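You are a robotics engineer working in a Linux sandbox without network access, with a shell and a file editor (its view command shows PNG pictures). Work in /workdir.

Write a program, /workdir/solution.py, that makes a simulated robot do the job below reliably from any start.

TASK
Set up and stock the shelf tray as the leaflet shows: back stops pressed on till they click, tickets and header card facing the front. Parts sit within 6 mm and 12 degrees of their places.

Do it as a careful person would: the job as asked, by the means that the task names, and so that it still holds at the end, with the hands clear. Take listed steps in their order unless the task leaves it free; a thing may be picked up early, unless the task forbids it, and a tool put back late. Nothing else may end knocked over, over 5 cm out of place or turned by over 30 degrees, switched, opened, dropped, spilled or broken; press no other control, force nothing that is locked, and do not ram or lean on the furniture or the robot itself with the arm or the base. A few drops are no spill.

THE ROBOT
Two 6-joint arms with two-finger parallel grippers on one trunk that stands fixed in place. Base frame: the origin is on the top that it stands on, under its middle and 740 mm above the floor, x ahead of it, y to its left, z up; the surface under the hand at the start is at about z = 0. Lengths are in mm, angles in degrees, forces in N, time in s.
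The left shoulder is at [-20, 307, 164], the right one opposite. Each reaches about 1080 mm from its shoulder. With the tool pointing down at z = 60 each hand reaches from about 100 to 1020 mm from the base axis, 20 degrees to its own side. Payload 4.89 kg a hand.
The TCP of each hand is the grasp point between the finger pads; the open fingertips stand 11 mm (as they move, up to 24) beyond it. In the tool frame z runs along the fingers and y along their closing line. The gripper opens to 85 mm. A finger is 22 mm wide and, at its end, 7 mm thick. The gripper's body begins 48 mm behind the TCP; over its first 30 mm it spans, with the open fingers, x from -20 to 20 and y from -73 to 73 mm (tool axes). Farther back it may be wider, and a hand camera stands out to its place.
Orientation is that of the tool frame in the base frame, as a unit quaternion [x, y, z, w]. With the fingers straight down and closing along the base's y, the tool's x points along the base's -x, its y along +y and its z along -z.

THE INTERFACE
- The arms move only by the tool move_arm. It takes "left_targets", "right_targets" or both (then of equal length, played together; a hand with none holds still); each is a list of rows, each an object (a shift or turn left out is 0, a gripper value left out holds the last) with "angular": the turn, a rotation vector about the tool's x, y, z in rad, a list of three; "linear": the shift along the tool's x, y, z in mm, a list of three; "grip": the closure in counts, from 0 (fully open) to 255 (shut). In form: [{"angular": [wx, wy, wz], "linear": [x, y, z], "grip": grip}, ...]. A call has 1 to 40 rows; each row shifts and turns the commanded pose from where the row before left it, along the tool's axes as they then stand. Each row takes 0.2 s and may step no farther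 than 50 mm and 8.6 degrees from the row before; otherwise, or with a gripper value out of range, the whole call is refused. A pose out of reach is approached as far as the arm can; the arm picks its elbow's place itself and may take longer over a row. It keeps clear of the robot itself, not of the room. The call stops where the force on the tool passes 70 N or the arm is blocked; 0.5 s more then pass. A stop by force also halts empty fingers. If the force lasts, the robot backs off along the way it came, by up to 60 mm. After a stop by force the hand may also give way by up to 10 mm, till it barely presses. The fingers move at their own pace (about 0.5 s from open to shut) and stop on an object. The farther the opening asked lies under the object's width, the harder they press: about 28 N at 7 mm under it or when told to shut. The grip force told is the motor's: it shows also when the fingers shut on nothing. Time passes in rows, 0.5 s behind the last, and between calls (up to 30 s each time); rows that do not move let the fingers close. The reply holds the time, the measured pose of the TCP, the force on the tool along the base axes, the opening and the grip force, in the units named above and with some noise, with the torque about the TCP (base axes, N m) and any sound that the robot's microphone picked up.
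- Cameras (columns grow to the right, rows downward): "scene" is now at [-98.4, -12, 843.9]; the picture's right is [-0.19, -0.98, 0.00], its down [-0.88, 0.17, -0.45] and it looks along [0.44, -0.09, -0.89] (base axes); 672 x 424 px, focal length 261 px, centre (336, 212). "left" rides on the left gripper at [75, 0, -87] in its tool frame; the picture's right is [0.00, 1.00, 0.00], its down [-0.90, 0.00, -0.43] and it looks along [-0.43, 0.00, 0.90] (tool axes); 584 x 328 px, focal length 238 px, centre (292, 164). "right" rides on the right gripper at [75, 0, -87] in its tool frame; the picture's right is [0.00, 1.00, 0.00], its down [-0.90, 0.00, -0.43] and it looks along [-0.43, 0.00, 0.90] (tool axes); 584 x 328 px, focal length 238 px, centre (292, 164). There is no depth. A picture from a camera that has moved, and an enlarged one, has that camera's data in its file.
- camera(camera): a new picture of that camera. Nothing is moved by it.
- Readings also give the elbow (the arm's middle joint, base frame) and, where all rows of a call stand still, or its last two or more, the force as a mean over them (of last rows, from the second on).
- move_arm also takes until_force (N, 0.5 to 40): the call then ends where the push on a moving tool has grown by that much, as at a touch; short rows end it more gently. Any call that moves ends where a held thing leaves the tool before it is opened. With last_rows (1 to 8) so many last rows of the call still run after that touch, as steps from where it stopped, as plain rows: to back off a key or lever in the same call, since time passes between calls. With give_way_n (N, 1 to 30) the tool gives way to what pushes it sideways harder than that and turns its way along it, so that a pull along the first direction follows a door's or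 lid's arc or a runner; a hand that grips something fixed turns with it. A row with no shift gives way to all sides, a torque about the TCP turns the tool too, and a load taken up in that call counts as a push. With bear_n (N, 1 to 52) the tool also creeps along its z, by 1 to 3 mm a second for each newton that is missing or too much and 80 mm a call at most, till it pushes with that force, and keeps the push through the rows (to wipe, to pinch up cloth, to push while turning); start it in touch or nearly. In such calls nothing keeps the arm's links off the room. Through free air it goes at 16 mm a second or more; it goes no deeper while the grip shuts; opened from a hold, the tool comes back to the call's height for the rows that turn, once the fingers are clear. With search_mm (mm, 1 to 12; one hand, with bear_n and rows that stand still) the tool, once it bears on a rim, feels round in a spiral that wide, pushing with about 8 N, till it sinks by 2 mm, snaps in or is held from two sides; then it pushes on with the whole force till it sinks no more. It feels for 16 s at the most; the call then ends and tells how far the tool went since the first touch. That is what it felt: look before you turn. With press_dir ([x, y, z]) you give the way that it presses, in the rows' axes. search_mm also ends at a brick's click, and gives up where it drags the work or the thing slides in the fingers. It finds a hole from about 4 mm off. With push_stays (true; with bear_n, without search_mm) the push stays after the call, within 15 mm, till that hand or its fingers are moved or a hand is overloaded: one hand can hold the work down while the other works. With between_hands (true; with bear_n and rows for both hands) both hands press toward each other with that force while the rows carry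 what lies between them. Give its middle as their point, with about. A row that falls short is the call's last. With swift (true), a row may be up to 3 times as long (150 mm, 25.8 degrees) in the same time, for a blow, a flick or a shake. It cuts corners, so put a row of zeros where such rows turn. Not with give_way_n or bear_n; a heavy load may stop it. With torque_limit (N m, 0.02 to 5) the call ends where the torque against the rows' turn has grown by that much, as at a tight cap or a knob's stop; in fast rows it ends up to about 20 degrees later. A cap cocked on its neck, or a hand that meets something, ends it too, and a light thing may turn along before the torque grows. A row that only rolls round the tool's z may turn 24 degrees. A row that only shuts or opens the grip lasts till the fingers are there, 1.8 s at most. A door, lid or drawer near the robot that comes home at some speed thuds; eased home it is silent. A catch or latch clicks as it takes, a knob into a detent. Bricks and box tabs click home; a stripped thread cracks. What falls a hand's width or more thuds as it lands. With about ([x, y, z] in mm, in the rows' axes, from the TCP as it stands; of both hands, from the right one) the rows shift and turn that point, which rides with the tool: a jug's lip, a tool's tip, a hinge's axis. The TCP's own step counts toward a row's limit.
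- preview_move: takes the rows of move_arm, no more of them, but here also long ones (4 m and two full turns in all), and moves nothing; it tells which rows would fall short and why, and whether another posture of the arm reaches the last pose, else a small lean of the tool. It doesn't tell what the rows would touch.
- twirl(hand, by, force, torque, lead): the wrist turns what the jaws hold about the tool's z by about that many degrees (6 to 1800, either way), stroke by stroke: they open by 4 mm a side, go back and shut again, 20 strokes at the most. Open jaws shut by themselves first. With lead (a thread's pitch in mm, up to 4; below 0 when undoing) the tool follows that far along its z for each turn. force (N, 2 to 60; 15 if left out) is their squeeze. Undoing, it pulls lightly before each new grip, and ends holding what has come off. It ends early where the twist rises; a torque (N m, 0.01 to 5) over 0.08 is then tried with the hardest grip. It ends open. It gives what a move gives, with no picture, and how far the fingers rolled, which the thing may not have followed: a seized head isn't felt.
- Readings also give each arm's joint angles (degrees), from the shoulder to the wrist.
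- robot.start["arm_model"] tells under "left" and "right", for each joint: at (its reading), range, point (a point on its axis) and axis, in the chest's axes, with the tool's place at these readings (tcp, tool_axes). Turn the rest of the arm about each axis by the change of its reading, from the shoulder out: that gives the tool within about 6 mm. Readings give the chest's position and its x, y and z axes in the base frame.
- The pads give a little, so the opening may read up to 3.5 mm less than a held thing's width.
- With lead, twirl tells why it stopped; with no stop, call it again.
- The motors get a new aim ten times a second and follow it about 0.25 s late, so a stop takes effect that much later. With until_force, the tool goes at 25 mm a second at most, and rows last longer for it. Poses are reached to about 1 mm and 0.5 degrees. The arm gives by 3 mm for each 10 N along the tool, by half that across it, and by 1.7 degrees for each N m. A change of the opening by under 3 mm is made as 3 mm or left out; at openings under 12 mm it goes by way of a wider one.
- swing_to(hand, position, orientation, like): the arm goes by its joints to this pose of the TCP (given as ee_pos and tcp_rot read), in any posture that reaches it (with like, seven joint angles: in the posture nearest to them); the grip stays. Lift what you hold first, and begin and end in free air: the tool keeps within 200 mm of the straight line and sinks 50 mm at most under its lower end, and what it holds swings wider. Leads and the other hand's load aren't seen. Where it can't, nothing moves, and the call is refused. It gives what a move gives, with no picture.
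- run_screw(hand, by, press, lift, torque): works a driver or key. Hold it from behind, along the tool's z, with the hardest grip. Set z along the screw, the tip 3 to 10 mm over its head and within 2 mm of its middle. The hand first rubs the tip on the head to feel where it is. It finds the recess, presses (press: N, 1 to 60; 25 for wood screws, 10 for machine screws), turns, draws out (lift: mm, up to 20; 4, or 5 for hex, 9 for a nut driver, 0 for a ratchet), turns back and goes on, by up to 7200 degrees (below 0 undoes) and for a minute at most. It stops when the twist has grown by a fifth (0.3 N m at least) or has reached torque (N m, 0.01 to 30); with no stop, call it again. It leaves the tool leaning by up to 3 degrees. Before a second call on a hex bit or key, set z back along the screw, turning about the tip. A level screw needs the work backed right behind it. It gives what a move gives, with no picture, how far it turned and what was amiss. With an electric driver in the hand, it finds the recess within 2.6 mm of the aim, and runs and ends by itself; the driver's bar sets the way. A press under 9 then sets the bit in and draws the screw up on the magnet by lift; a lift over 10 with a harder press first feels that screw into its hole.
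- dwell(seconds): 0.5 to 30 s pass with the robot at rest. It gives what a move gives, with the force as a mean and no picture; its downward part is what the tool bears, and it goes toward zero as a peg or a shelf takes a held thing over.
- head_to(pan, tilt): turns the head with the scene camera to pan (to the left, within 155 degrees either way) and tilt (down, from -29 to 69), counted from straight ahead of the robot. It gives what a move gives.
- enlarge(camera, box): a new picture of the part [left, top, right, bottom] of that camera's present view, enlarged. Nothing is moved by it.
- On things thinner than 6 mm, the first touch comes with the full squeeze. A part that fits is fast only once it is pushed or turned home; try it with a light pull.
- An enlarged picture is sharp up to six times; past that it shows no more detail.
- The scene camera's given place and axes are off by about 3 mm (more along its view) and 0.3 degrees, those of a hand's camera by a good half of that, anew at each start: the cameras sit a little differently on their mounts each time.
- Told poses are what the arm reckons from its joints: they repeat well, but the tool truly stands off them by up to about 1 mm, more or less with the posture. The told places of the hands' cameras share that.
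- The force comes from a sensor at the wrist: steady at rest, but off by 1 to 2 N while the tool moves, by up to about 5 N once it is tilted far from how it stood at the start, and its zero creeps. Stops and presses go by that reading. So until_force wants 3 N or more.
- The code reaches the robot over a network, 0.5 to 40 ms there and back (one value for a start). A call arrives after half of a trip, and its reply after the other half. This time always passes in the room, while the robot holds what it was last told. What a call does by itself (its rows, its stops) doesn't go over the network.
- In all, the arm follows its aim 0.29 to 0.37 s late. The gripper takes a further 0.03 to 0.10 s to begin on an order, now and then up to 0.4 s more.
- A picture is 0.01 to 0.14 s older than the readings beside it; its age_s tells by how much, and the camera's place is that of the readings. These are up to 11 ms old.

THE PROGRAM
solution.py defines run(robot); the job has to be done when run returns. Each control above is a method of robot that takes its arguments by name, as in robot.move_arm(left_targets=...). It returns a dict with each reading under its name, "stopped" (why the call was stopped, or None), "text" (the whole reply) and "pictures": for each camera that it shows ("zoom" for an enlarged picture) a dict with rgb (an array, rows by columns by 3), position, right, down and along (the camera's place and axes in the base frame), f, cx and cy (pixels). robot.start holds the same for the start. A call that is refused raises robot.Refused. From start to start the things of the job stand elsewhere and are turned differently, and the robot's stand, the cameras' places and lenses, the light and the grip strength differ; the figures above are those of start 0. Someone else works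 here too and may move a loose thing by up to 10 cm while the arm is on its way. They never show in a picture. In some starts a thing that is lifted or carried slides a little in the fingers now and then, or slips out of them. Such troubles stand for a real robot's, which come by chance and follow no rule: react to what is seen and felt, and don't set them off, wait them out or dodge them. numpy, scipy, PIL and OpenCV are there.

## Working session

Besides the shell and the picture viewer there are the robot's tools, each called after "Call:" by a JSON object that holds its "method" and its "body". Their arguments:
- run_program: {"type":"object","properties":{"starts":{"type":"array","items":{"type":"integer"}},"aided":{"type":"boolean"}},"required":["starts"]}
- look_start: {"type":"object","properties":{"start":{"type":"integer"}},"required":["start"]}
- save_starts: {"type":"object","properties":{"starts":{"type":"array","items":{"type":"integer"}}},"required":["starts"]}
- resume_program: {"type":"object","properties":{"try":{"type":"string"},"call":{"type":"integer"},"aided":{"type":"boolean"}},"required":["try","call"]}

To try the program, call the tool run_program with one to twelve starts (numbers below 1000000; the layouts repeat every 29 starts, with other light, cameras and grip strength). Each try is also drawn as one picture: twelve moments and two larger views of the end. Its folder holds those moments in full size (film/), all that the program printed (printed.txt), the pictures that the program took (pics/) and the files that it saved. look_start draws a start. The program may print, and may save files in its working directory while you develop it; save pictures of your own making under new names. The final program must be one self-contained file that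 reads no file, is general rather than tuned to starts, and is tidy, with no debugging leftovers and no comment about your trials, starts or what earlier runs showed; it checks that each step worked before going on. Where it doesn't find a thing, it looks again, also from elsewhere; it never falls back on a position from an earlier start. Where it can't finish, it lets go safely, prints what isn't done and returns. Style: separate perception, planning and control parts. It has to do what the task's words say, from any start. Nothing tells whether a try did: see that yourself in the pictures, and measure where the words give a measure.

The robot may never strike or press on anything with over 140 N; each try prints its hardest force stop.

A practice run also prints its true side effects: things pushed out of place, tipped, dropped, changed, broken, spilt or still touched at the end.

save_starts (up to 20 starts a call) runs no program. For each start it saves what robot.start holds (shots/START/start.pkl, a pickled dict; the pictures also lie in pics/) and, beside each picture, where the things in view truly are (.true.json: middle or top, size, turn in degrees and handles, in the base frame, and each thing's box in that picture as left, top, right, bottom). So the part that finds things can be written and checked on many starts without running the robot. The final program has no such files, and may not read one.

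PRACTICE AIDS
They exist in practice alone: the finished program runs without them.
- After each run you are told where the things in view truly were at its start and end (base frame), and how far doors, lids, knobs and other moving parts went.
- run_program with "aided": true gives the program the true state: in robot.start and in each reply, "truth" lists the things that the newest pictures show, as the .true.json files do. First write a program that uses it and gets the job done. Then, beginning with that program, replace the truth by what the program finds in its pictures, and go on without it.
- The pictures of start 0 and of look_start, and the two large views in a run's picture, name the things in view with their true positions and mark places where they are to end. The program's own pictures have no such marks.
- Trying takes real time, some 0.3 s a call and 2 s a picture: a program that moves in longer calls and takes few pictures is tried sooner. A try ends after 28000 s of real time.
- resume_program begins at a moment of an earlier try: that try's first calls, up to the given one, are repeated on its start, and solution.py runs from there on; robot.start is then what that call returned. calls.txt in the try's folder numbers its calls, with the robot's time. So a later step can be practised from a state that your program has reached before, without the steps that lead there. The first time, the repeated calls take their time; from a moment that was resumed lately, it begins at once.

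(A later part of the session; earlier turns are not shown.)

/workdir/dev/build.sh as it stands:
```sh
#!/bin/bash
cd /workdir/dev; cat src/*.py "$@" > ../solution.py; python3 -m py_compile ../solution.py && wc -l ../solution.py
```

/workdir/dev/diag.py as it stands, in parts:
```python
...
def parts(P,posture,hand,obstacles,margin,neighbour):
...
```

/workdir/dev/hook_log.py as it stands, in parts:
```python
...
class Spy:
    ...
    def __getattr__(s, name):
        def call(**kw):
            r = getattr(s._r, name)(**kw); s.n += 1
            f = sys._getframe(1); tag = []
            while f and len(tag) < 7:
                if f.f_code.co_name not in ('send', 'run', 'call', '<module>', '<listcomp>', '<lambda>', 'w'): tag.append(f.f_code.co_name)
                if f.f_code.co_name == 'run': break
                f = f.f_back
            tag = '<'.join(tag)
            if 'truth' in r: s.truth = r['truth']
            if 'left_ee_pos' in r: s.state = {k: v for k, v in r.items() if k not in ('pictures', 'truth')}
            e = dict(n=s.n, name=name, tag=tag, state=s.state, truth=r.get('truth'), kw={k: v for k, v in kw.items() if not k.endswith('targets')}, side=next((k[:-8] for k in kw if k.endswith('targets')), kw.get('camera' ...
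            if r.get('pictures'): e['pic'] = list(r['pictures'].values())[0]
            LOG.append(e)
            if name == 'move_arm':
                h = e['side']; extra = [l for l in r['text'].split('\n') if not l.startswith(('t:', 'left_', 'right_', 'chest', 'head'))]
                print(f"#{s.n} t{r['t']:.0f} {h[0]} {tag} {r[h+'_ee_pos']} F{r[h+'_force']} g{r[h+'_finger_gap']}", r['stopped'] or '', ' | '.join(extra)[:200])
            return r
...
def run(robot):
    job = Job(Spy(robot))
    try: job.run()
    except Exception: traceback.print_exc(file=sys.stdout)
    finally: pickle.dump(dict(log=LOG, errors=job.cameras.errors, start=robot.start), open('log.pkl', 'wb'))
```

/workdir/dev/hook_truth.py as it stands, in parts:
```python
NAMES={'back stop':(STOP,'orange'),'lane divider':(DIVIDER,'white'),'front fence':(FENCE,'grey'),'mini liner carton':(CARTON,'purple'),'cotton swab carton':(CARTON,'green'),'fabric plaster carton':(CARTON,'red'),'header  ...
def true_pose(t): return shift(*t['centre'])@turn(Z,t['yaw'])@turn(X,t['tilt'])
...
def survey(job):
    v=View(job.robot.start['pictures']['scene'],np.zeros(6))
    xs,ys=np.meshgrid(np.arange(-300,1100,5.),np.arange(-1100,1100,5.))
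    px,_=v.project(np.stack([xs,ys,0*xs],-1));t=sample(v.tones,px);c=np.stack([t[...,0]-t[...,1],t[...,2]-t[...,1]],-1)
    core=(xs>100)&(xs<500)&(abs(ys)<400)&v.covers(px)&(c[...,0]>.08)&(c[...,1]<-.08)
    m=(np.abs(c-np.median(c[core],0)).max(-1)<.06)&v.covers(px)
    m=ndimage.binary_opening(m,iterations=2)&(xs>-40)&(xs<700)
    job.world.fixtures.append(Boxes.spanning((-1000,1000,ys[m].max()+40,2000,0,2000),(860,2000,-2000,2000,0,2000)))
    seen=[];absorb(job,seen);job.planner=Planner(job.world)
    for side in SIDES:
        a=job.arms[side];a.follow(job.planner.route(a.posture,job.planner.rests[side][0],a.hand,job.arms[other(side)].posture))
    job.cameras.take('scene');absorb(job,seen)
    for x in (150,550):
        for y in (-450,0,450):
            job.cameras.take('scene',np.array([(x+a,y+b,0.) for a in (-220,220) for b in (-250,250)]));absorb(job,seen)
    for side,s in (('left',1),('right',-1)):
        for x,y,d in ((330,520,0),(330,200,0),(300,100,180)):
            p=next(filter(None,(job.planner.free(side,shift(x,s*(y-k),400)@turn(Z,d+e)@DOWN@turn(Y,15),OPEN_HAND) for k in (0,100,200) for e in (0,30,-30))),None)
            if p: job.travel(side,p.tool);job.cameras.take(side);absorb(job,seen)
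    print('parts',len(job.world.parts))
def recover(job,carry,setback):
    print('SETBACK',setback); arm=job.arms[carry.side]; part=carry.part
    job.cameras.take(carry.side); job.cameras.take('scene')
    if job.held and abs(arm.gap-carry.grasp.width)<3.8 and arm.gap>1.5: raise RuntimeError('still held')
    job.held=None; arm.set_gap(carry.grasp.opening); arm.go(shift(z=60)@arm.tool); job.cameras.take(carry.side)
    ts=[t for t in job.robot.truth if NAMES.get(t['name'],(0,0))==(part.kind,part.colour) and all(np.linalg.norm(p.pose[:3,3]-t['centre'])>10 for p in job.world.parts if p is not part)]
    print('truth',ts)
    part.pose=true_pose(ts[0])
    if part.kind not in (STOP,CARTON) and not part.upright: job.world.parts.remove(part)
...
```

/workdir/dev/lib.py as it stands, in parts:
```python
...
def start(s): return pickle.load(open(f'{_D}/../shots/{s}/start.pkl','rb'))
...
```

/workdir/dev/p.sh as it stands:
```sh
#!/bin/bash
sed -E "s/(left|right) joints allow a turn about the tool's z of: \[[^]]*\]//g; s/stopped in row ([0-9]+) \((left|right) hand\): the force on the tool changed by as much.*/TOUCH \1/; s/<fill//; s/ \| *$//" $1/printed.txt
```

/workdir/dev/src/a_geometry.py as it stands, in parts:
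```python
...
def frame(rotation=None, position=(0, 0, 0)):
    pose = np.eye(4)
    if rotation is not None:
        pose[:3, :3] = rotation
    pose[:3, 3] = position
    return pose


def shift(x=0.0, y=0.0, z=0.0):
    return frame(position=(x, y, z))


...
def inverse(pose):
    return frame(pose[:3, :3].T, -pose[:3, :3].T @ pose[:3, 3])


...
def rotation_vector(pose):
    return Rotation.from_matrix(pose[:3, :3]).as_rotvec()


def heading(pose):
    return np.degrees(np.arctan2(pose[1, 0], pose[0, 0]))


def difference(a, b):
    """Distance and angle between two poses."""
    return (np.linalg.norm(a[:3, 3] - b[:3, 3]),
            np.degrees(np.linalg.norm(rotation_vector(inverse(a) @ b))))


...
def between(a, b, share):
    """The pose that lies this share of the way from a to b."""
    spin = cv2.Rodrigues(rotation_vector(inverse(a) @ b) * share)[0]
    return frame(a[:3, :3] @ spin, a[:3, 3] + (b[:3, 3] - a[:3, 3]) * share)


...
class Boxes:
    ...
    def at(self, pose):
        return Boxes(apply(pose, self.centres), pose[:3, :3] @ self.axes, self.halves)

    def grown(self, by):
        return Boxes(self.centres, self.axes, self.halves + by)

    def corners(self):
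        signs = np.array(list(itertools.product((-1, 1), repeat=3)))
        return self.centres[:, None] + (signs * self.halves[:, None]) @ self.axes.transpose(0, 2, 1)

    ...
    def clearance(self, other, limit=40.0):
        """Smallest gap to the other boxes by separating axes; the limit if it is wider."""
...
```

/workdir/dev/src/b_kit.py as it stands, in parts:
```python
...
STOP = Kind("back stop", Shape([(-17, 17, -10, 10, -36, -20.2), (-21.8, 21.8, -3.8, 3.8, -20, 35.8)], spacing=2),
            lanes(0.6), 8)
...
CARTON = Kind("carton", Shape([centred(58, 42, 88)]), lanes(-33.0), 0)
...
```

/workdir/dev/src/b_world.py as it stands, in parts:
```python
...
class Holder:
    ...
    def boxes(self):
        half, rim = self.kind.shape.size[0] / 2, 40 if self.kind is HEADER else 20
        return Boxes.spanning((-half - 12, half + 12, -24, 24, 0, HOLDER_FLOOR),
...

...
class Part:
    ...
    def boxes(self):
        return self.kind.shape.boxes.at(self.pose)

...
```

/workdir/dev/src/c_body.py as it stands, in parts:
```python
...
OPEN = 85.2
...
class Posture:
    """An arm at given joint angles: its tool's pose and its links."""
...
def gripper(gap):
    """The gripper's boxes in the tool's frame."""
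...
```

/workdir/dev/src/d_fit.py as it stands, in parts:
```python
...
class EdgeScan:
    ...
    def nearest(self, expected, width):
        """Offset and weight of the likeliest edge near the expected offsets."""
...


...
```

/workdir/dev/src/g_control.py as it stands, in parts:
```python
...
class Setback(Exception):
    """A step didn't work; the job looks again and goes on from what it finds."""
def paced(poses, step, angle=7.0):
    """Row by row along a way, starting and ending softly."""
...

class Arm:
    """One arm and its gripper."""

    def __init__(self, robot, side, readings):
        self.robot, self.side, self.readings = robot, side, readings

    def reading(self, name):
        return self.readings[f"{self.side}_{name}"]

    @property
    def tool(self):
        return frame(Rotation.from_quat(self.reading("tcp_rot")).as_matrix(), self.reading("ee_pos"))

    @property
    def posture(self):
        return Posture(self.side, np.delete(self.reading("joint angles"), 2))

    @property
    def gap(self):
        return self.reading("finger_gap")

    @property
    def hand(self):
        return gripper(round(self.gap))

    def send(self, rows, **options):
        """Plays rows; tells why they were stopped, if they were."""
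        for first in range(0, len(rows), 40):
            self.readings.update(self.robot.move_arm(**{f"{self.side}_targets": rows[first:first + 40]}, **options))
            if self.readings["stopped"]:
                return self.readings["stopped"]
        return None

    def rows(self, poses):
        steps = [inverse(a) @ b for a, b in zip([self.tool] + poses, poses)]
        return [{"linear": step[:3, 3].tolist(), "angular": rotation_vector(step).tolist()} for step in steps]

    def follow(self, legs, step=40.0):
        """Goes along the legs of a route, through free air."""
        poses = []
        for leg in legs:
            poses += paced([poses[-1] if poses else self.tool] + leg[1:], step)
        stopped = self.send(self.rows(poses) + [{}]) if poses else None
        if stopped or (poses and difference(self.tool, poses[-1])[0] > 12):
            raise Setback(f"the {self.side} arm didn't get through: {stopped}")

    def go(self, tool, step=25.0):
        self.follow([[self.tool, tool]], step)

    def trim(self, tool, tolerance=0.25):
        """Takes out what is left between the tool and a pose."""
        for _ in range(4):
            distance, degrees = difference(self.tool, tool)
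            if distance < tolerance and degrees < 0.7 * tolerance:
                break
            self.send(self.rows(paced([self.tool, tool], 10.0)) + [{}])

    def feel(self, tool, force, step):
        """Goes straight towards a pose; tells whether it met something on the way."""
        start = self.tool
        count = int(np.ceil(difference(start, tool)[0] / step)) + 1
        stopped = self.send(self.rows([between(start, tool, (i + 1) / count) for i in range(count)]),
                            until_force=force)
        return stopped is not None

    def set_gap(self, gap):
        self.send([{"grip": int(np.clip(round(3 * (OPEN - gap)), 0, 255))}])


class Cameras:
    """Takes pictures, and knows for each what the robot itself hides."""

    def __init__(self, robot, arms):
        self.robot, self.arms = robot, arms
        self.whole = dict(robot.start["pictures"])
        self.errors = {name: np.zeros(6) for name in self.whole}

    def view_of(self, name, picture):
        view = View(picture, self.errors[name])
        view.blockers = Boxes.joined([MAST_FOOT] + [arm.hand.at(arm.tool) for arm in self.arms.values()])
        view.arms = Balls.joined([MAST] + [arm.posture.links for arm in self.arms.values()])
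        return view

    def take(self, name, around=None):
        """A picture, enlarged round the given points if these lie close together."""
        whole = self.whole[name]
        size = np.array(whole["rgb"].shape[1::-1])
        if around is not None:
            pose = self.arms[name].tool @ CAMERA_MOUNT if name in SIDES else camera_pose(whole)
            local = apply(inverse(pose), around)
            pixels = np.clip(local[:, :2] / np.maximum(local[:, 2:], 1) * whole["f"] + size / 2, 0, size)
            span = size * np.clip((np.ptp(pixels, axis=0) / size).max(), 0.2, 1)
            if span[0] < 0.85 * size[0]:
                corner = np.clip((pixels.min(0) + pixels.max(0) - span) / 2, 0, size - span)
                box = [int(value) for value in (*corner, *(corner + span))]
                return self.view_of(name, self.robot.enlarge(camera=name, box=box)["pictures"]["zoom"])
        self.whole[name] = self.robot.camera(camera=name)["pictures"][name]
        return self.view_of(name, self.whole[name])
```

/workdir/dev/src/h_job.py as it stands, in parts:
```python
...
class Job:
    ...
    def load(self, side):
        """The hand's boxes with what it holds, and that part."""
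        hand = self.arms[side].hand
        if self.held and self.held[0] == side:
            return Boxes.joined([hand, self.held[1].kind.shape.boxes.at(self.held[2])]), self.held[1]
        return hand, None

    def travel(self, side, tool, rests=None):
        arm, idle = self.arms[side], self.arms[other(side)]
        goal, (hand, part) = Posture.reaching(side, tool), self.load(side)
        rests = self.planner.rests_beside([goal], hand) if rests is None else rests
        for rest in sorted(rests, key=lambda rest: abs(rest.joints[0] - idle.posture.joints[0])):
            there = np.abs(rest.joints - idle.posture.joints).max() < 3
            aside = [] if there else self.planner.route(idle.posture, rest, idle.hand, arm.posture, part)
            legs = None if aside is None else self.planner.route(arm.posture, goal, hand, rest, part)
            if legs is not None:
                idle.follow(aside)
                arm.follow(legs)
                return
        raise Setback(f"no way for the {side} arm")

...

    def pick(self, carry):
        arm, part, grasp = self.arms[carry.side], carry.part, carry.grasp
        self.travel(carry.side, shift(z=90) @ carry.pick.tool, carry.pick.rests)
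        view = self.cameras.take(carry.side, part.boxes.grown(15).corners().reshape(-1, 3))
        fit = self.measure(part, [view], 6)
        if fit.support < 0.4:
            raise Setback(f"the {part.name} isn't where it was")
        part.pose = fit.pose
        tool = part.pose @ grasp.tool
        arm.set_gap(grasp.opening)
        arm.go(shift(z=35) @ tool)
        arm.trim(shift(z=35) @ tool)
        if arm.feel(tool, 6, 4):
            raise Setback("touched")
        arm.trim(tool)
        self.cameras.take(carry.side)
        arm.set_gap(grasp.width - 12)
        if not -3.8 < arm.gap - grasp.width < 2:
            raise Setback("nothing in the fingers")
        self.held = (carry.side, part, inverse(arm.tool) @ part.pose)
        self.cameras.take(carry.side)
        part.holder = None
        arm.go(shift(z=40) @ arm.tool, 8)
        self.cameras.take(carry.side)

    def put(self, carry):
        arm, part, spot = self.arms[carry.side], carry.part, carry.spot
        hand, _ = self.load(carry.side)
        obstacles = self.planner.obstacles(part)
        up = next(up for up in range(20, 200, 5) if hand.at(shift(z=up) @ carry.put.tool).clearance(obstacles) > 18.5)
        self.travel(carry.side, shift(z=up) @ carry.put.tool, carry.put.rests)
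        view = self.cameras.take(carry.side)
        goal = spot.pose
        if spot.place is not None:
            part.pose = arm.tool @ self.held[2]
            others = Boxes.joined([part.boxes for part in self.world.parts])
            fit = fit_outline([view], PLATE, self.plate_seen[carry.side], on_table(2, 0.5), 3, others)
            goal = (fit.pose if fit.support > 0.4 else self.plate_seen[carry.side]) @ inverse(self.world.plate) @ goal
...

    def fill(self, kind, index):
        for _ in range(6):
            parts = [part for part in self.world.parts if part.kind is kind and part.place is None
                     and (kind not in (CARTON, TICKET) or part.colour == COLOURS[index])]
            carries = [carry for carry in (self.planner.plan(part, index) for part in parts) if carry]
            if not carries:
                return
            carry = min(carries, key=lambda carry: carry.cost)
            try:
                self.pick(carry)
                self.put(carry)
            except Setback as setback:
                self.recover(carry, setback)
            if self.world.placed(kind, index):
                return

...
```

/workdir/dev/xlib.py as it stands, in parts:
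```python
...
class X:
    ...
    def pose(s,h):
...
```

View /tmp/a.png

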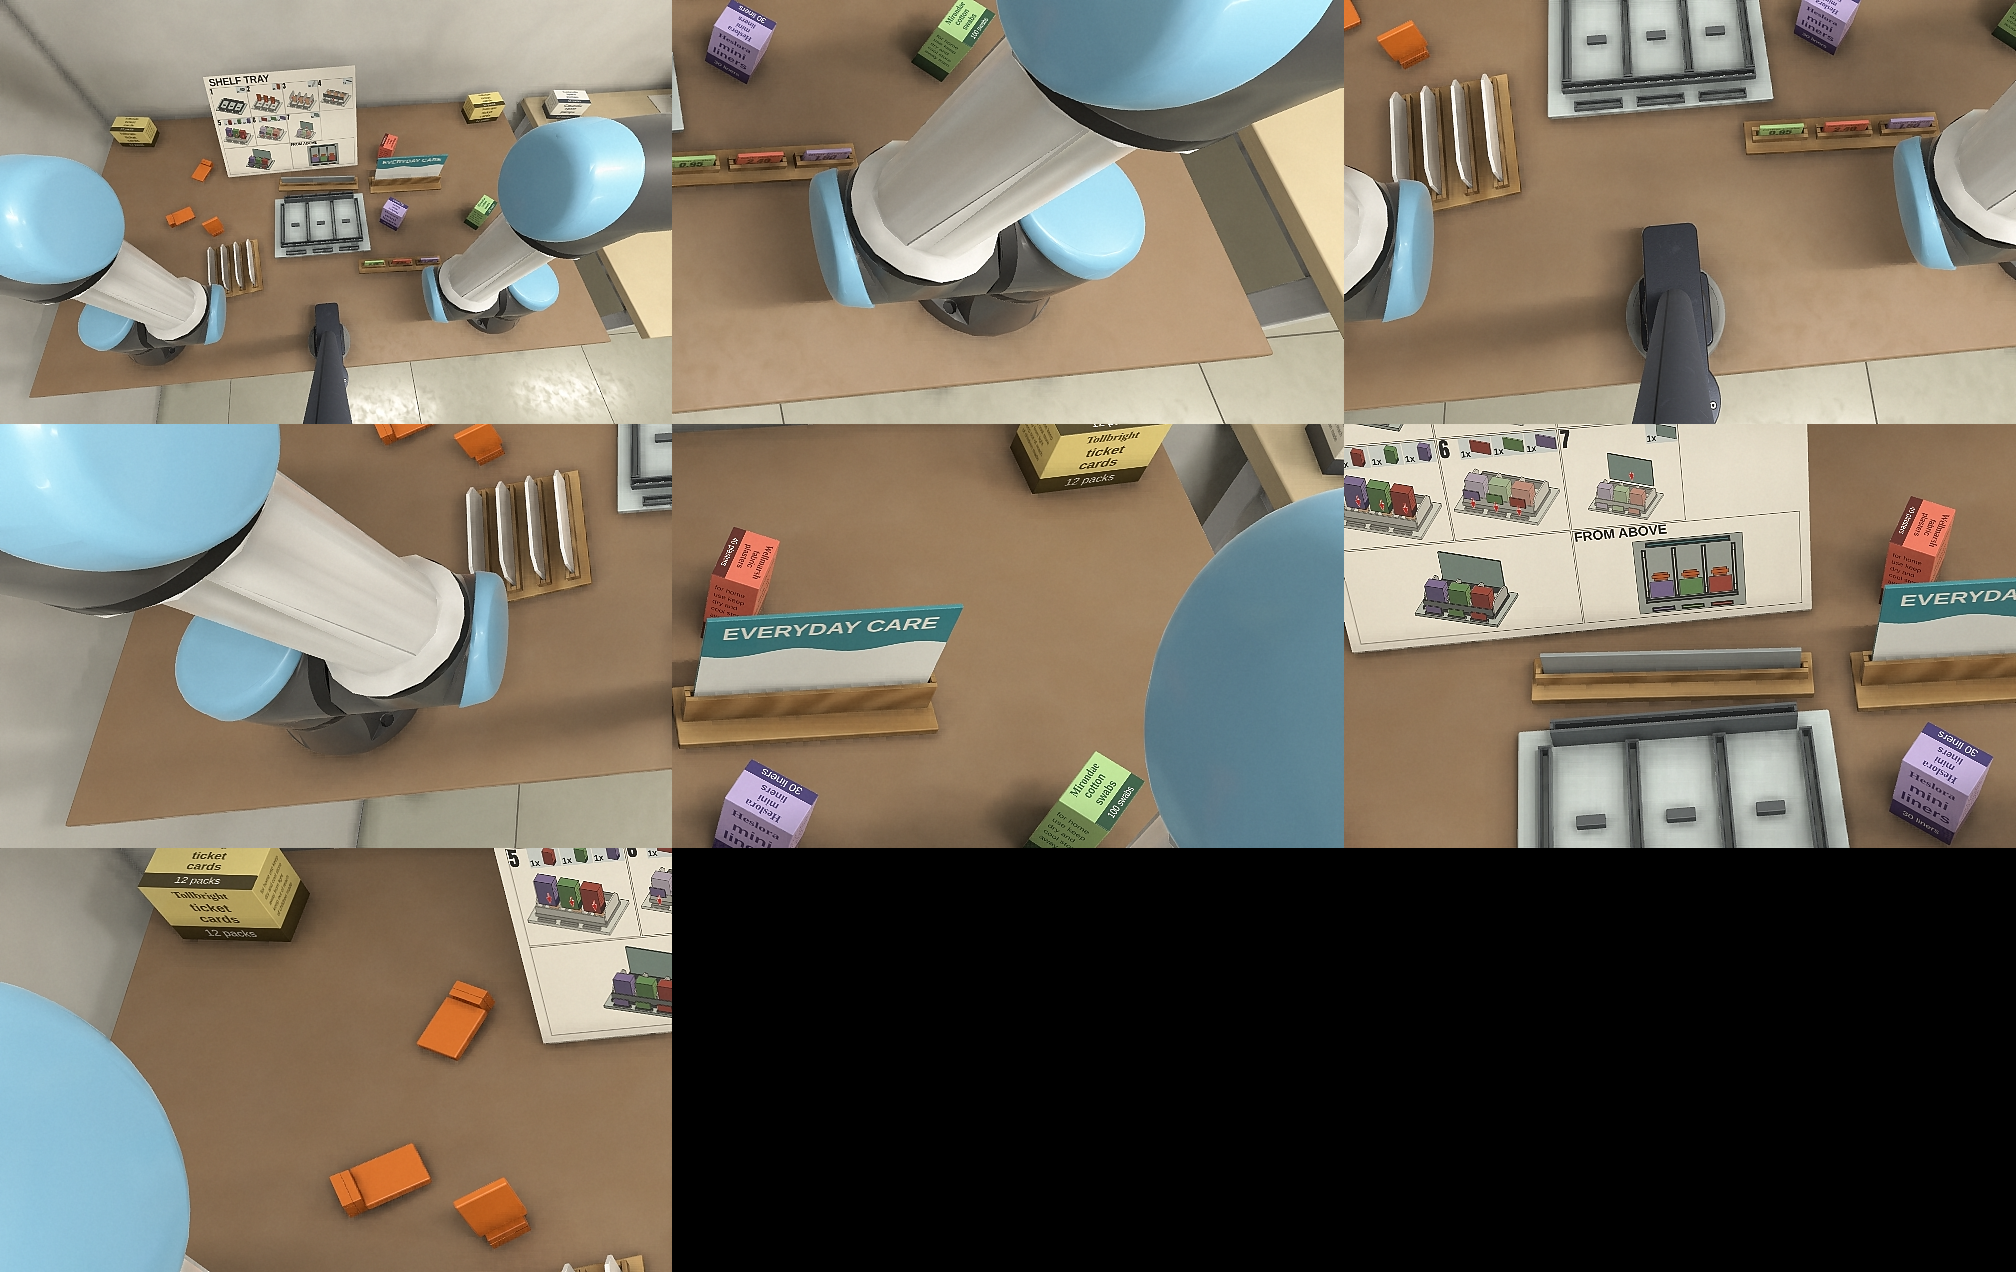

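View /tmp/b.png

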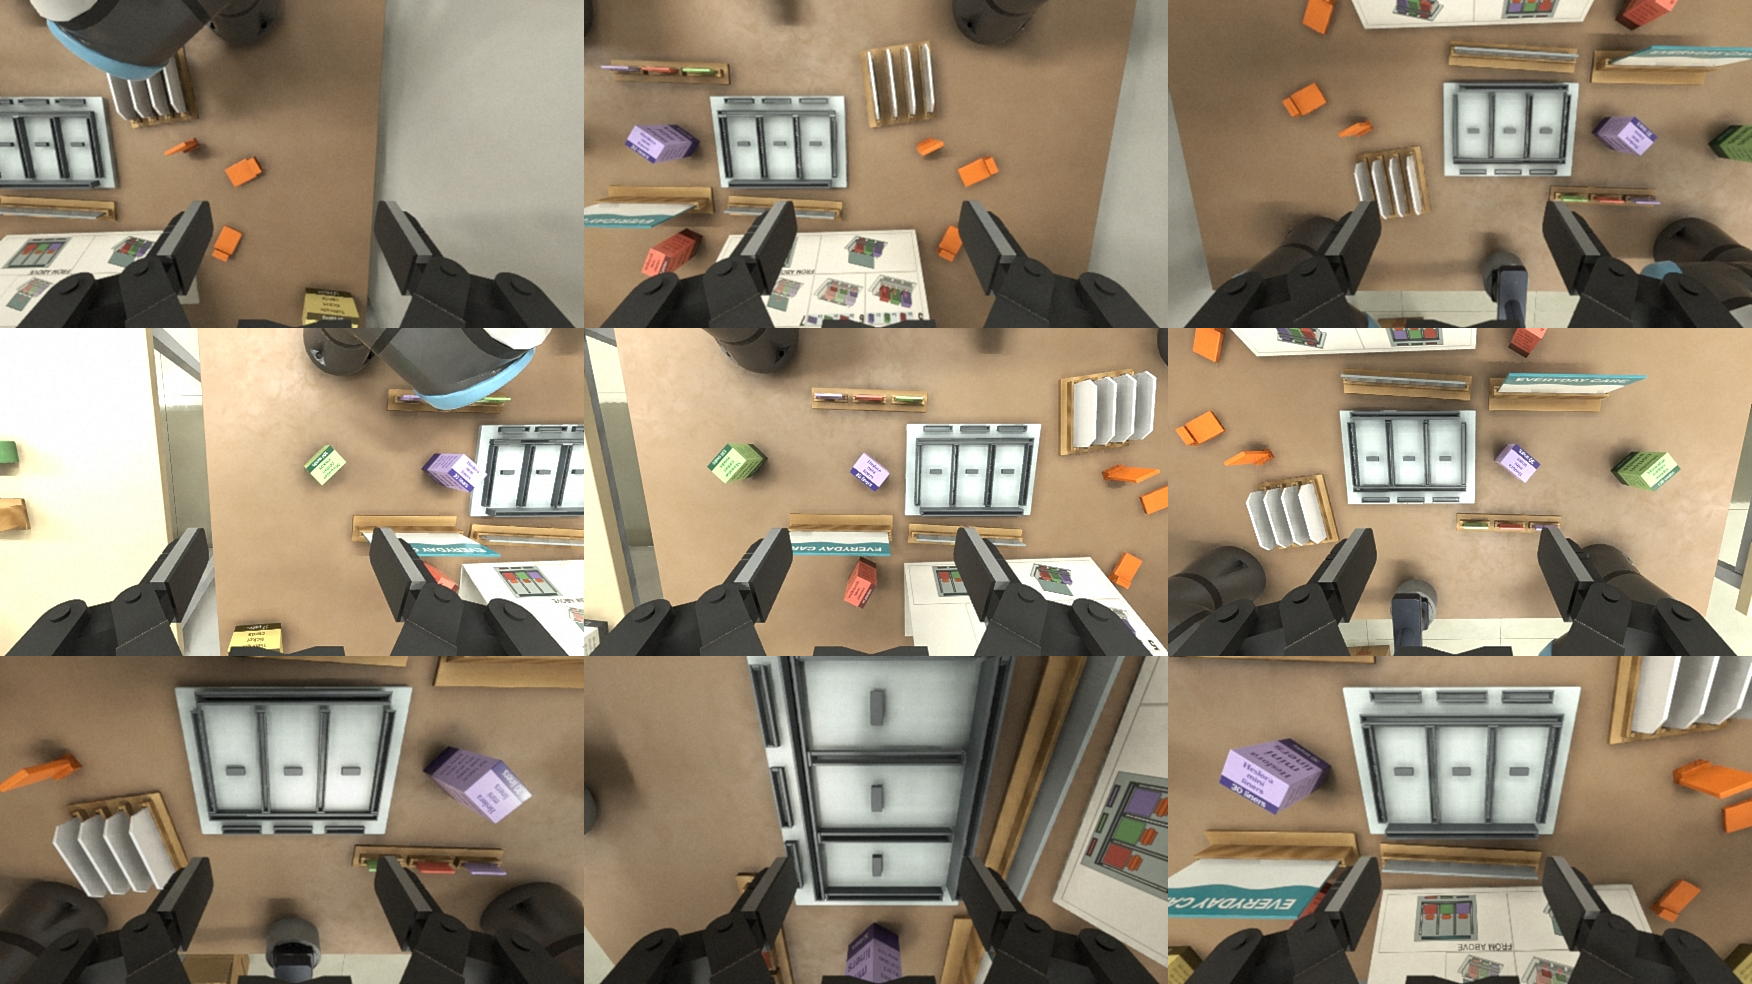

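```bash
cd /workdir; ls runs/012_start22/pics | head -8; cat runs/012_start22/pics/$(ls runs/012_start22/pics | grep json | sed -n 5p); du -sh runs; df -h . | tail -1; dev/p.sh runs/012_start22 | sed -n '95,135p' | cut -c1-220; python3 - <<'E'
import pickle
L=pickle.load(open('runs/012_start22/log.pkl','rb'))['log']
print(L[60]['state']['text'])
print([e for e in L if e['truth']][30]['truth'][:2])
E
```

```text
000_left.json
000_left.png
000_right.json
000_right.png
000_scene.json
000_scene.png
004_scene.json
004_scene.png
{"position": [-93.9, -5.6, 844.9], "right": [-0.0838, -0.9965, 0.0], "down": [-0.8712, 0.0733, -0.4855], "along": [0.4838, -0.0407, -0.8742], "f": 785.1, "cx": -73.3, "cy": 36.8, "age_s": 0.029}291M	runs
/dev/vda        252G  1.8G   80G   3% /
#125 t206 l follow<go<pick [570.0, 390.2, 107.4] F[0.1, 0.3, -0.8] g8.0  
#127 t212 l follow<travel<put [328.5, 0.0, 107.7] F[-0.5, 0.3, 0.0] g8.0  
  fit put at [327.6  -0.    0. ] -90.06 moved [ 0.14 -0.45  0.  ] [ 0.    0.   -0.03] sup 0.71 830 [0.1  0.14 0.09]
#129 t213 l trim<put [328.5, 0.0, 109.8] F[-0.5, 0.5, -0.3] g8.0  
#130 t214 l trim<put [328.5, -0.0, 108.7] F[0.3, 0.1, 0.1] g8.0  
#131 t216 l feel<put [328.3, -0.5, 92.3] F[0.0, 0.2, 0.0] g8.0  
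#132 t217 l trim<put [328.2, -0.6, 92.0] F[0.1, 0.6, 0.2] g8.0  
#133 t218 l trim<put [328.1, -1.1, 91.0] F[-0.7, 0.4, -0.1] g8.0  
#134 t219 l trim<put [328.4, 0.4, 91.8] F[-0.2, 0.4, 0.0] g8.0  
#135 t220 l trim<put [328.2, -0.8, 92.2] F[0.0, 0.5, -0.5] g8.0  
#136 t223 l feel<put [328.4, -0.4, 80.2] F[-0.1, 0.6, 0.9] g8.0 TOUCH 11
#137 t227 l feel<put [328.4, -0.8, 77.8] F[-6.1, 6.6, 32.7] g8.0   | heard: snap
#139 t228 l set_gap<put [328.2, -0.7, 77.5] F[0.1, 0.3, 0.5] g14.0  
#140 t230 l follow<go<put [328.4, -0.5, 135.0] F[-0.1, 0.7, -0.6] g14.0  
SETBACK the left arm didn't get through: None
#143 t232 l set_gap<recover [328.4, -0.6, 134.9] F[-0.2, 0.2, -0.1] g20.8  
#144 t233 l follow<go<recover [327.9, -0.0, 195.0] F[-0.3, 0.4, -0.8] g20.8  
truth [{'name': 'back stop', 'centre': [328.0, 0.0, 48.0], 'size': [44.0, 20.0, 72.0], 'yaw': -90.0, 'tilt': 0, 'foot_top_z': [12.0, 84.0]}]
== CARRY orange back stop left cost 4.1 from [388. 415.   8.] to [450.  420.   35.9] -60 None
#146 t242 l follow<travel<pick [391.0, 407.0, 113.2] F[-0.2, -1.0, -5.3] g20.8  
  fit measure at [388.4 414.2   8. ] 28.27 moved [-0.03  0.09  0.88] [ 0.    0.27 -0.03] sup 0.79 150 [0.11 0.14 0.25]
#148 t243 l set_gap<pick [391.0, 407.0, 113.1] F[-0.3, -1.1, -5.4] g56.8  
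#149 t245 l follow<go<pick [392.1, 406.9, 60.9] F[0.1, -0.5, -5.1] g56.8  
#150 t246 l trim<pick [392.1, 406.9, 59.9] F[-0.1, -0.7, -4.8] g56.8  
#151 t247 l trim<pick [393.3, 407.1, 61.0] F[-0.4, -0.7, -5.1] g56.8  
#152 t248 l trim<pick [392.1, 405.8, 59.8] F[-0.3, -0.4, -5.0] g56.8  
#153 t249 l trim<pick [392.2, 407.0, 61.0] F[0.0, -0.3, -5.5] g56.8  
#154 t252 l feel<pick [392.9, 405.5, 25.2] F[0.1, -0.7, -4.6] g56.8  
#155 t253 l trim<pick [393.1, 406.1, 25.0] F[-0.1, -0.6, -5.1] g56.8  
#156 t254 l trim<pick [392.1, 407.5, 26.3] F[-0.1, -0.7, -5.0] g56.8  
#157 t255 l trim<pick [392.1, 406.3, 25.1] F[-0.2, -0.8, -5.5] g56.8  
#158 t256 l trim<pick [393.3, 406.2, 25.0] F[0.0, -0.5, -5.3] g56.8  
#160 t257 l set_gap<pick [393.3, 406.1, 25.2] F[-0.2, 0.1, -4.7] g44.0  
#162 t259 l follow<go<pick [392.6, 406.1, 65.6] F[-0.1, -0.4, -6.1] g44.0  
#164 t265 l follow<travel<put [466.1, 430.0, 63.1] F[-1.8, 3.6, -0.9] g44.0  
#166 t266 l trim<put [466.2, 428.8, 63.2] F[-2.0, 3.2, -1.5] g44.0  
#167 t268 l feel<put [465.6, 428.2, 48.9] F[-1.6, 3.5, -1.1] g44.0  
#168 t269 l trim<put [465.6, 428.2, 49.0] F[-2.0, 3.6, -1.3] g44.0  
#169 t270 l trim<put [465.5, 429.2, 47.7] F[-2.0, 3.5, -1.4] g44.0  
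#170 t271 l trim<put [466.7, 429.2, 48.5] F[-1.8, 3.2, -1.5] g44.0  
#171 t272 l trim<put [466.4, 428.2, 48.7] F[-2.0, 3.4, -2.0] g44.0  
t: 117.9
left_ee_pos: [333.0, 303.4, 108.4]
left_tcp_rot: [0.533, 0.846, 0.001, -0.005]
left_force: [-0.3, 0.1, -0.6]
left_torque: [0.01, -0.04, -0.02]
left_finger_gap: 8.0
left_grasp_force: 25.6
left_joint angles: [-3.3, -23.3, 0.0, 144.5, 120.9, 90.4, -67.7]
left_elbow: [-107.0, 402.8, 553.9]
right_ee_pos: [246.1, -156.0, 686.1]
right_tcp_rot: [-0.258, 0.966, 0.0, 0.004]
right_force: [-1.1, -0.3, -0.6]
right_torque: [0.06, -0.12, -0.02]
right_finger_gap: 85.2
right_grasp_force: 0.0
right_joint angles: [30.4, -0.8, 0.0, 31.2, 30.9, 90.1, 0.5]
right_elbow: [51.1, -417.1, 589.2]
left joints allow a turn about the tool's z of: [100.0, -240.0]
chest position: [0.0, -0.0, 163.8]
chest axes: [[1.0, 0.0, 0.0], [0.0, 1.0, 0.0], [0.0, 0.0, 1.0]]
head pan, tilt: [-4.8, 61.0]
[{'name': 'shelf tray plate', 'centre': [328.0, 0.0, 18.0], 'size': [270.0, 190.0, 36.0], 'yaw': -90.0, 'tilt': 0, 'foot_top_z': [0.0, 36.0]}, {'name': 'lane divider', 'centre': [219.0, 194.0, 36.0], 'size': [120.0, 4.0, 55.0], 'yaw': 8.0, 'tilt': 0, 'foot_top_z': [8.0, 63.0]}]
```

```bash
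cd /workdir/dev; python3 - <<'E'
s=open('src/g_control.py').read()
a=s.index('class Arm:'); b=s.index('class Cameras:')
new='''class Arm:
    """One arm and its gripper. Rows are steps from the commanded pose, so that is kept track of."""

    def __init__(self, robot, side, readings):
        self.robot, self.side, self.readings = robot, side, readings
        self.aim = self.tool

    def reading(self, name):
        return self.readings[f"{self.side}_{name}"]

    @property
    def tool(self):
        return frame(Rotation.from_quat(self.reading("tcp_rot")).as_matrix(), self.reading("ee_pos"))

    @property
    def posture(self):
        return Posture(self.side, np.delete(self.reading("joint angles"), 2))

    @property
    def gap(self):
        return self.reading("finger_gap")

    @property
    def load(self):
        """Force and torque on the tool."""
        return np.array([self.reading("force"), self.reading("torque")], float)

    def play(self, poses, gap=None, **options):
        """One row for each pose, with the fingers set in the last ones; tells why it was stopped."""
        steps = [inverse(a) @ b for a, b in zip([self.aim] + poses, poses)]
        rows = [{"linear": step[:3, 3].tolist(), "angular": rotation_vector(step).tolist()} for step in steps]
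        if gap is not None:
            rows[-3:][0]["grip"] = int(np.clip(round(3 * (OPEN - gap)), 0, 255))
        for first in range(0, len(rows), 40):
            self.readings.update(self.robot.move_arm(**{f"{self.side}_targets": rows[first:first + 40]}, **options))
            if self.readings["stopped"]:
                self.aim = self.tool
                return self.readings["stopped"]
        self.aim = poses[-1]
        return None

    def settle(self):
        """In free air the tool stands on its aim, so what lies between them is partly a wrong belief."""
        distance, degrees = difference(self.aim, self.tool)
        aim = between(self.aim, self.tool, 0.15 if degrees < 1.2 else 1.0)
        aim[:3, 3] = between(self.aim, self.tool, 1 - 0.5 / max(distance, 1.0))[:3, 3]
        self.aim = aim

    def follow(self, legs, gap=None, step=40.0):
        """Goes along the legs of a route, through free air."""
        poses = [self.aim]
        for leg in legs:
            poses += paced([poses[-1]] + leg[1:], step)
        if not legs and gap is None:
            return
        stopped = self.play(poses[1:] or poses, gap)
        missed = difference(self.tool, poses[-1])[0] > 15
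        self.settle()
        if stopped or missed:
            raise Setback(f"the {self.side} arm didn't get through: {stopped or 'it fell short'}")

    def go(self, tool, step=25.0):
        self.follow([[self.aim, tool]], step=step)

    def rise(self, by, step=20.0):
        self.go(shift(z=by) @ self.aim, step)

    def descend(self, tool, force, step=5.0):
        """Goes over a pose, then straight down to it; tells whether it met something on the way."""
        drop = self.aim[2, 3] - tool[2, 3]
        poses = paced([self.aim, shift(z=drop) @ tool], 10.0, 4.0)
        poses += [shift(z=up) @ tool for up in np.linspace(drop, 0, int(np.ceil(abs(drop) / step)) + 1)[1:]]
        met = self.play(poses, until_force=force) is not None
        level = shift(z=self.tool[2, 3] - tool[2, 3]) @ tool
        if met and max(difference(level, self.tool)) < 2.5:
            self.aim = level
        return met

    def set_gap(self, gap):
        self.play([self.aim], gap)


'''
s=s[:a]+new+s[b:]
s=s.replace("[arm.hand.at(arm.tool) for arm","[gripper(round(arm.gap)).at(arm.tool) for arm")
open('src/g_control.py','w').write(s)

s=open('src/h_job.py').read()
s=s.replace("hand = self.arms[side].hand","hand = gripper(round(self.arms[side].gap))")
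s=s.replace("def travel(self, side, tool, rests=None):","def travel(self, side, tool, rests=None, gap=None):")
s=s.replace("rest, idle.hand, arm.posture","rest, self.load(idle.side)[0], arm.posture").replace("arm.follow(legs)","arm.follow(legs, gap)")
a=s.index('    def pick('); b=s.index('    def fill(')
s=s[:a]+'''    def pick(self, carry):
        arm, part, grasp = self.arms[carry.side], carry.part, carry.grasp
        self.travel(carry.side, shift(z=90) @ carry.pick.tool, carry.pick.rests, grasp.opening)
        self.find_part(carry)
        if arm.descend(part.pose @ grasp.tool, 6):
            raise Setback(f"the fingers met something beside the {part.name}")
        arm.set_gap(grasp.width - 12)
        if not -3.8 < arm.gap - grasp.width < 2:
            raise Setback(f"the fingers didn't get hold of the {part.name}")
        self.held = (carry.side, part, inverse(arm.tool) @ part.pose)
        part.holder = None
        arm.rise(30, 8)
        self.cameras.take(carry.side)

    def put(self, carry):
        arm, part, spot = self.arms[carry.side], carry.part, carry.spot
        hand, _ = self.load(carry.side)
        obstacles = self.planner.obstacles(part)
        up = next(up for up in range(20, 200, 5) if hand.at(shift(z=up) @ carry.put.tool).clearance(obstacles) > 18.5)
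        self.travel(carry.side, shift(z=up) @ carry.put.tool, carry.put.rests)
        goal = self.find_spot(carry)
        tool = goal @ inverse(self.held[2])
        rim = part.kind.rim if spot.place is not None else 12 if spot.holder else 0
        if not arm.descend(shift(z=rim + 6) @ tool, 6):
            arm.settle()
            arm.descend(shift(z=-4) @ tool, 5, 1.5)
        print("   short of the seat by", round(arm.tool[2, 3] - tool[2, 3], 1))
        if part.kind is STOP and spot.place is not None:
            arm.descend(shift(z=-14) @ tool, 36, 1.0)
            arm.play([shift(z=arm.tool[2, 3] - tool[2, 3]) @ tool])
        arm.set_gap(carry.grasp.release)
        self.held = None
        part.pose, part.place, part.holder = goal, spot.place, spot.holder
        arm.rise(80, 15)
        self.cameras.take(carry.side)

'''+s[b:]
open('src/h_job.py','w').write(s)

s=open('hook_log.py').read()
s=s.replace("if r.get('pictures'): e['pic'] = list(r['pictures'].values())[0]","if r.get('pictures'): e['pic'] = {k: v for k, v in list(r['pictures'].values())[0].items() if k != 'rgb'}")
s=s.replace("F{r[h+'_force']} g","F{r[h+'_force']} T{r[h+'_torque']} g")
s=s.replace("if not l.startswith(('t:', 'left_', 'right_', 'chest', 'head'))","if not l.startswith(('t:', 'left', 'right', 'chest', 'head'))")
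s=s.replace("not in ('send',","not in ('play', 'fill',")
s=s.replace("start=robot.start)","start={k: v for k, v in robot.start.items() if k != 'pictures'})")
open('hook_log.py','w').write(s)

s=open('hook_truth.py').read()
s=s.replace("a.hand,job.arms","OPEN_HAND,job.arms")
a=s.index('def recover(')
s=s[:a]+'''def nearest(job,part):
    ts=[t for t in job.robot.truth if NAMES.get(t['name'],(0,0))==(part.kind,part.colour) and all(np.linalg.norm(p.pose[:3,3]-t['centre'])>12 for p in job.world.parts if p is not part)]
    return min(ts,key=lambda t:np.linalg.norm(part.pose[:3,3]-t['centre']),default=None)
def find_part(job,carry):
    part=carry.part; job.cameras.take(carry.side, part.boxes.grown(25).corners().reshape(-1, 3))
    t=nearest(job,part)
    if t is None or np.linalg.norm(part.pose[:3,3]-t['centre'])>6: raise Setback(f'MOVED {part.pose[:3,3]} {t}')
    part.pose=shift(*(t['centre']-part.pose[:3,3])[:2])@part.pose
def find_spot(job,carry):
    arm,part=job.arms[carry.side],carry.part; job.cameras.take(carry.side)
    part.pose=arm.tool@job.held[2]; t=nearest(job,part)
    if t:
        d=t['centre']-part.pose[:3,3]; print('   in hand: off by',(arm.tool[:3,:3].T@d).round(1),'tilt',t['tilt'],'yaw',t['yaw'],round(heading(part.pose)), 'SLID' if np.linalg.norm(d)>2.2 else '')
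        if np.linalg.norm(d)>2.2: job.held=(carry.side,part,inverse(arm.tool)@shift(*d)@part.pose)
    if carry.spot.place is None: return carry.spot.pose
    for t in job.robot.truth:
        if t['name']=='shelf tray plate' and np.linalg.norm(job.world.plate[:2,3]-t['centre'][:2])>3: print('PLATE MOVED',t); raise RuntimeError
    return carry.spot.pose
def recover(job,carry,setback):
    print('SETBACK',setback); arm=job.arms[carry.side]; part=carry.part
    job.cameras.take(carry.side)
    if job.held: part.pose=arm.tool@job.held[2]
    if job.held and abs(arm.gap-carry.grasp.width)<3.8 and arm.gap>1.5: raise RuntimeError('still held')
    job.held=None; arm.set_gap(carry.grasp.opening); arm.rise(60); job.cameras.take(carry.side); t=nearest(job,part)
    job.cameras.take('scene'); t=nearest(job,part) or t
    print('TRUTH',t)
    moved=np.linalg.norm(part.pose[:3,3]-t['centre'])
    part.pose=true_pose(t)
    if part.kind not in (STOP,CARTON) and not part.upright: job.world.parts.remove(part)
    elif part.holder and moved>6: raise RuntimeError('holder moved')
Job.survey,Job.recover,Job.find_part,Job.find_spot=survey,recover,find_part,find_spot
_pick=Job.pick
def w(job,c):
    print('== CARRY',c.part.name,c.side,'cost %.1f'%c.cost,'from',c.part.pose[:3,3].round(),'to',c.spot.pose[:3,3].round(1),round(heading(c.spot.pose)),c.spot.place); _pick(job,c)
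Job.pick=w
_run=Job.run
def wrun(job):
    try: _run(job)
    finally: print('\\n'*3+'END')
Job.run=wrun
'''
open('hook_truth.py','w').write(s)
E
cat > p.sh <<'E'
#!/bin/bash
sed -E "s/stopped in row ([0-9]+) \((left|right) hand\): the force on the tool changed by as much[^|]*/TOUCH \1 /; s/ \| *$//" $1/printed.txt
E
./build.sh hook_log.py hook_truth.py
```

```text
1285 ../solution.py
```

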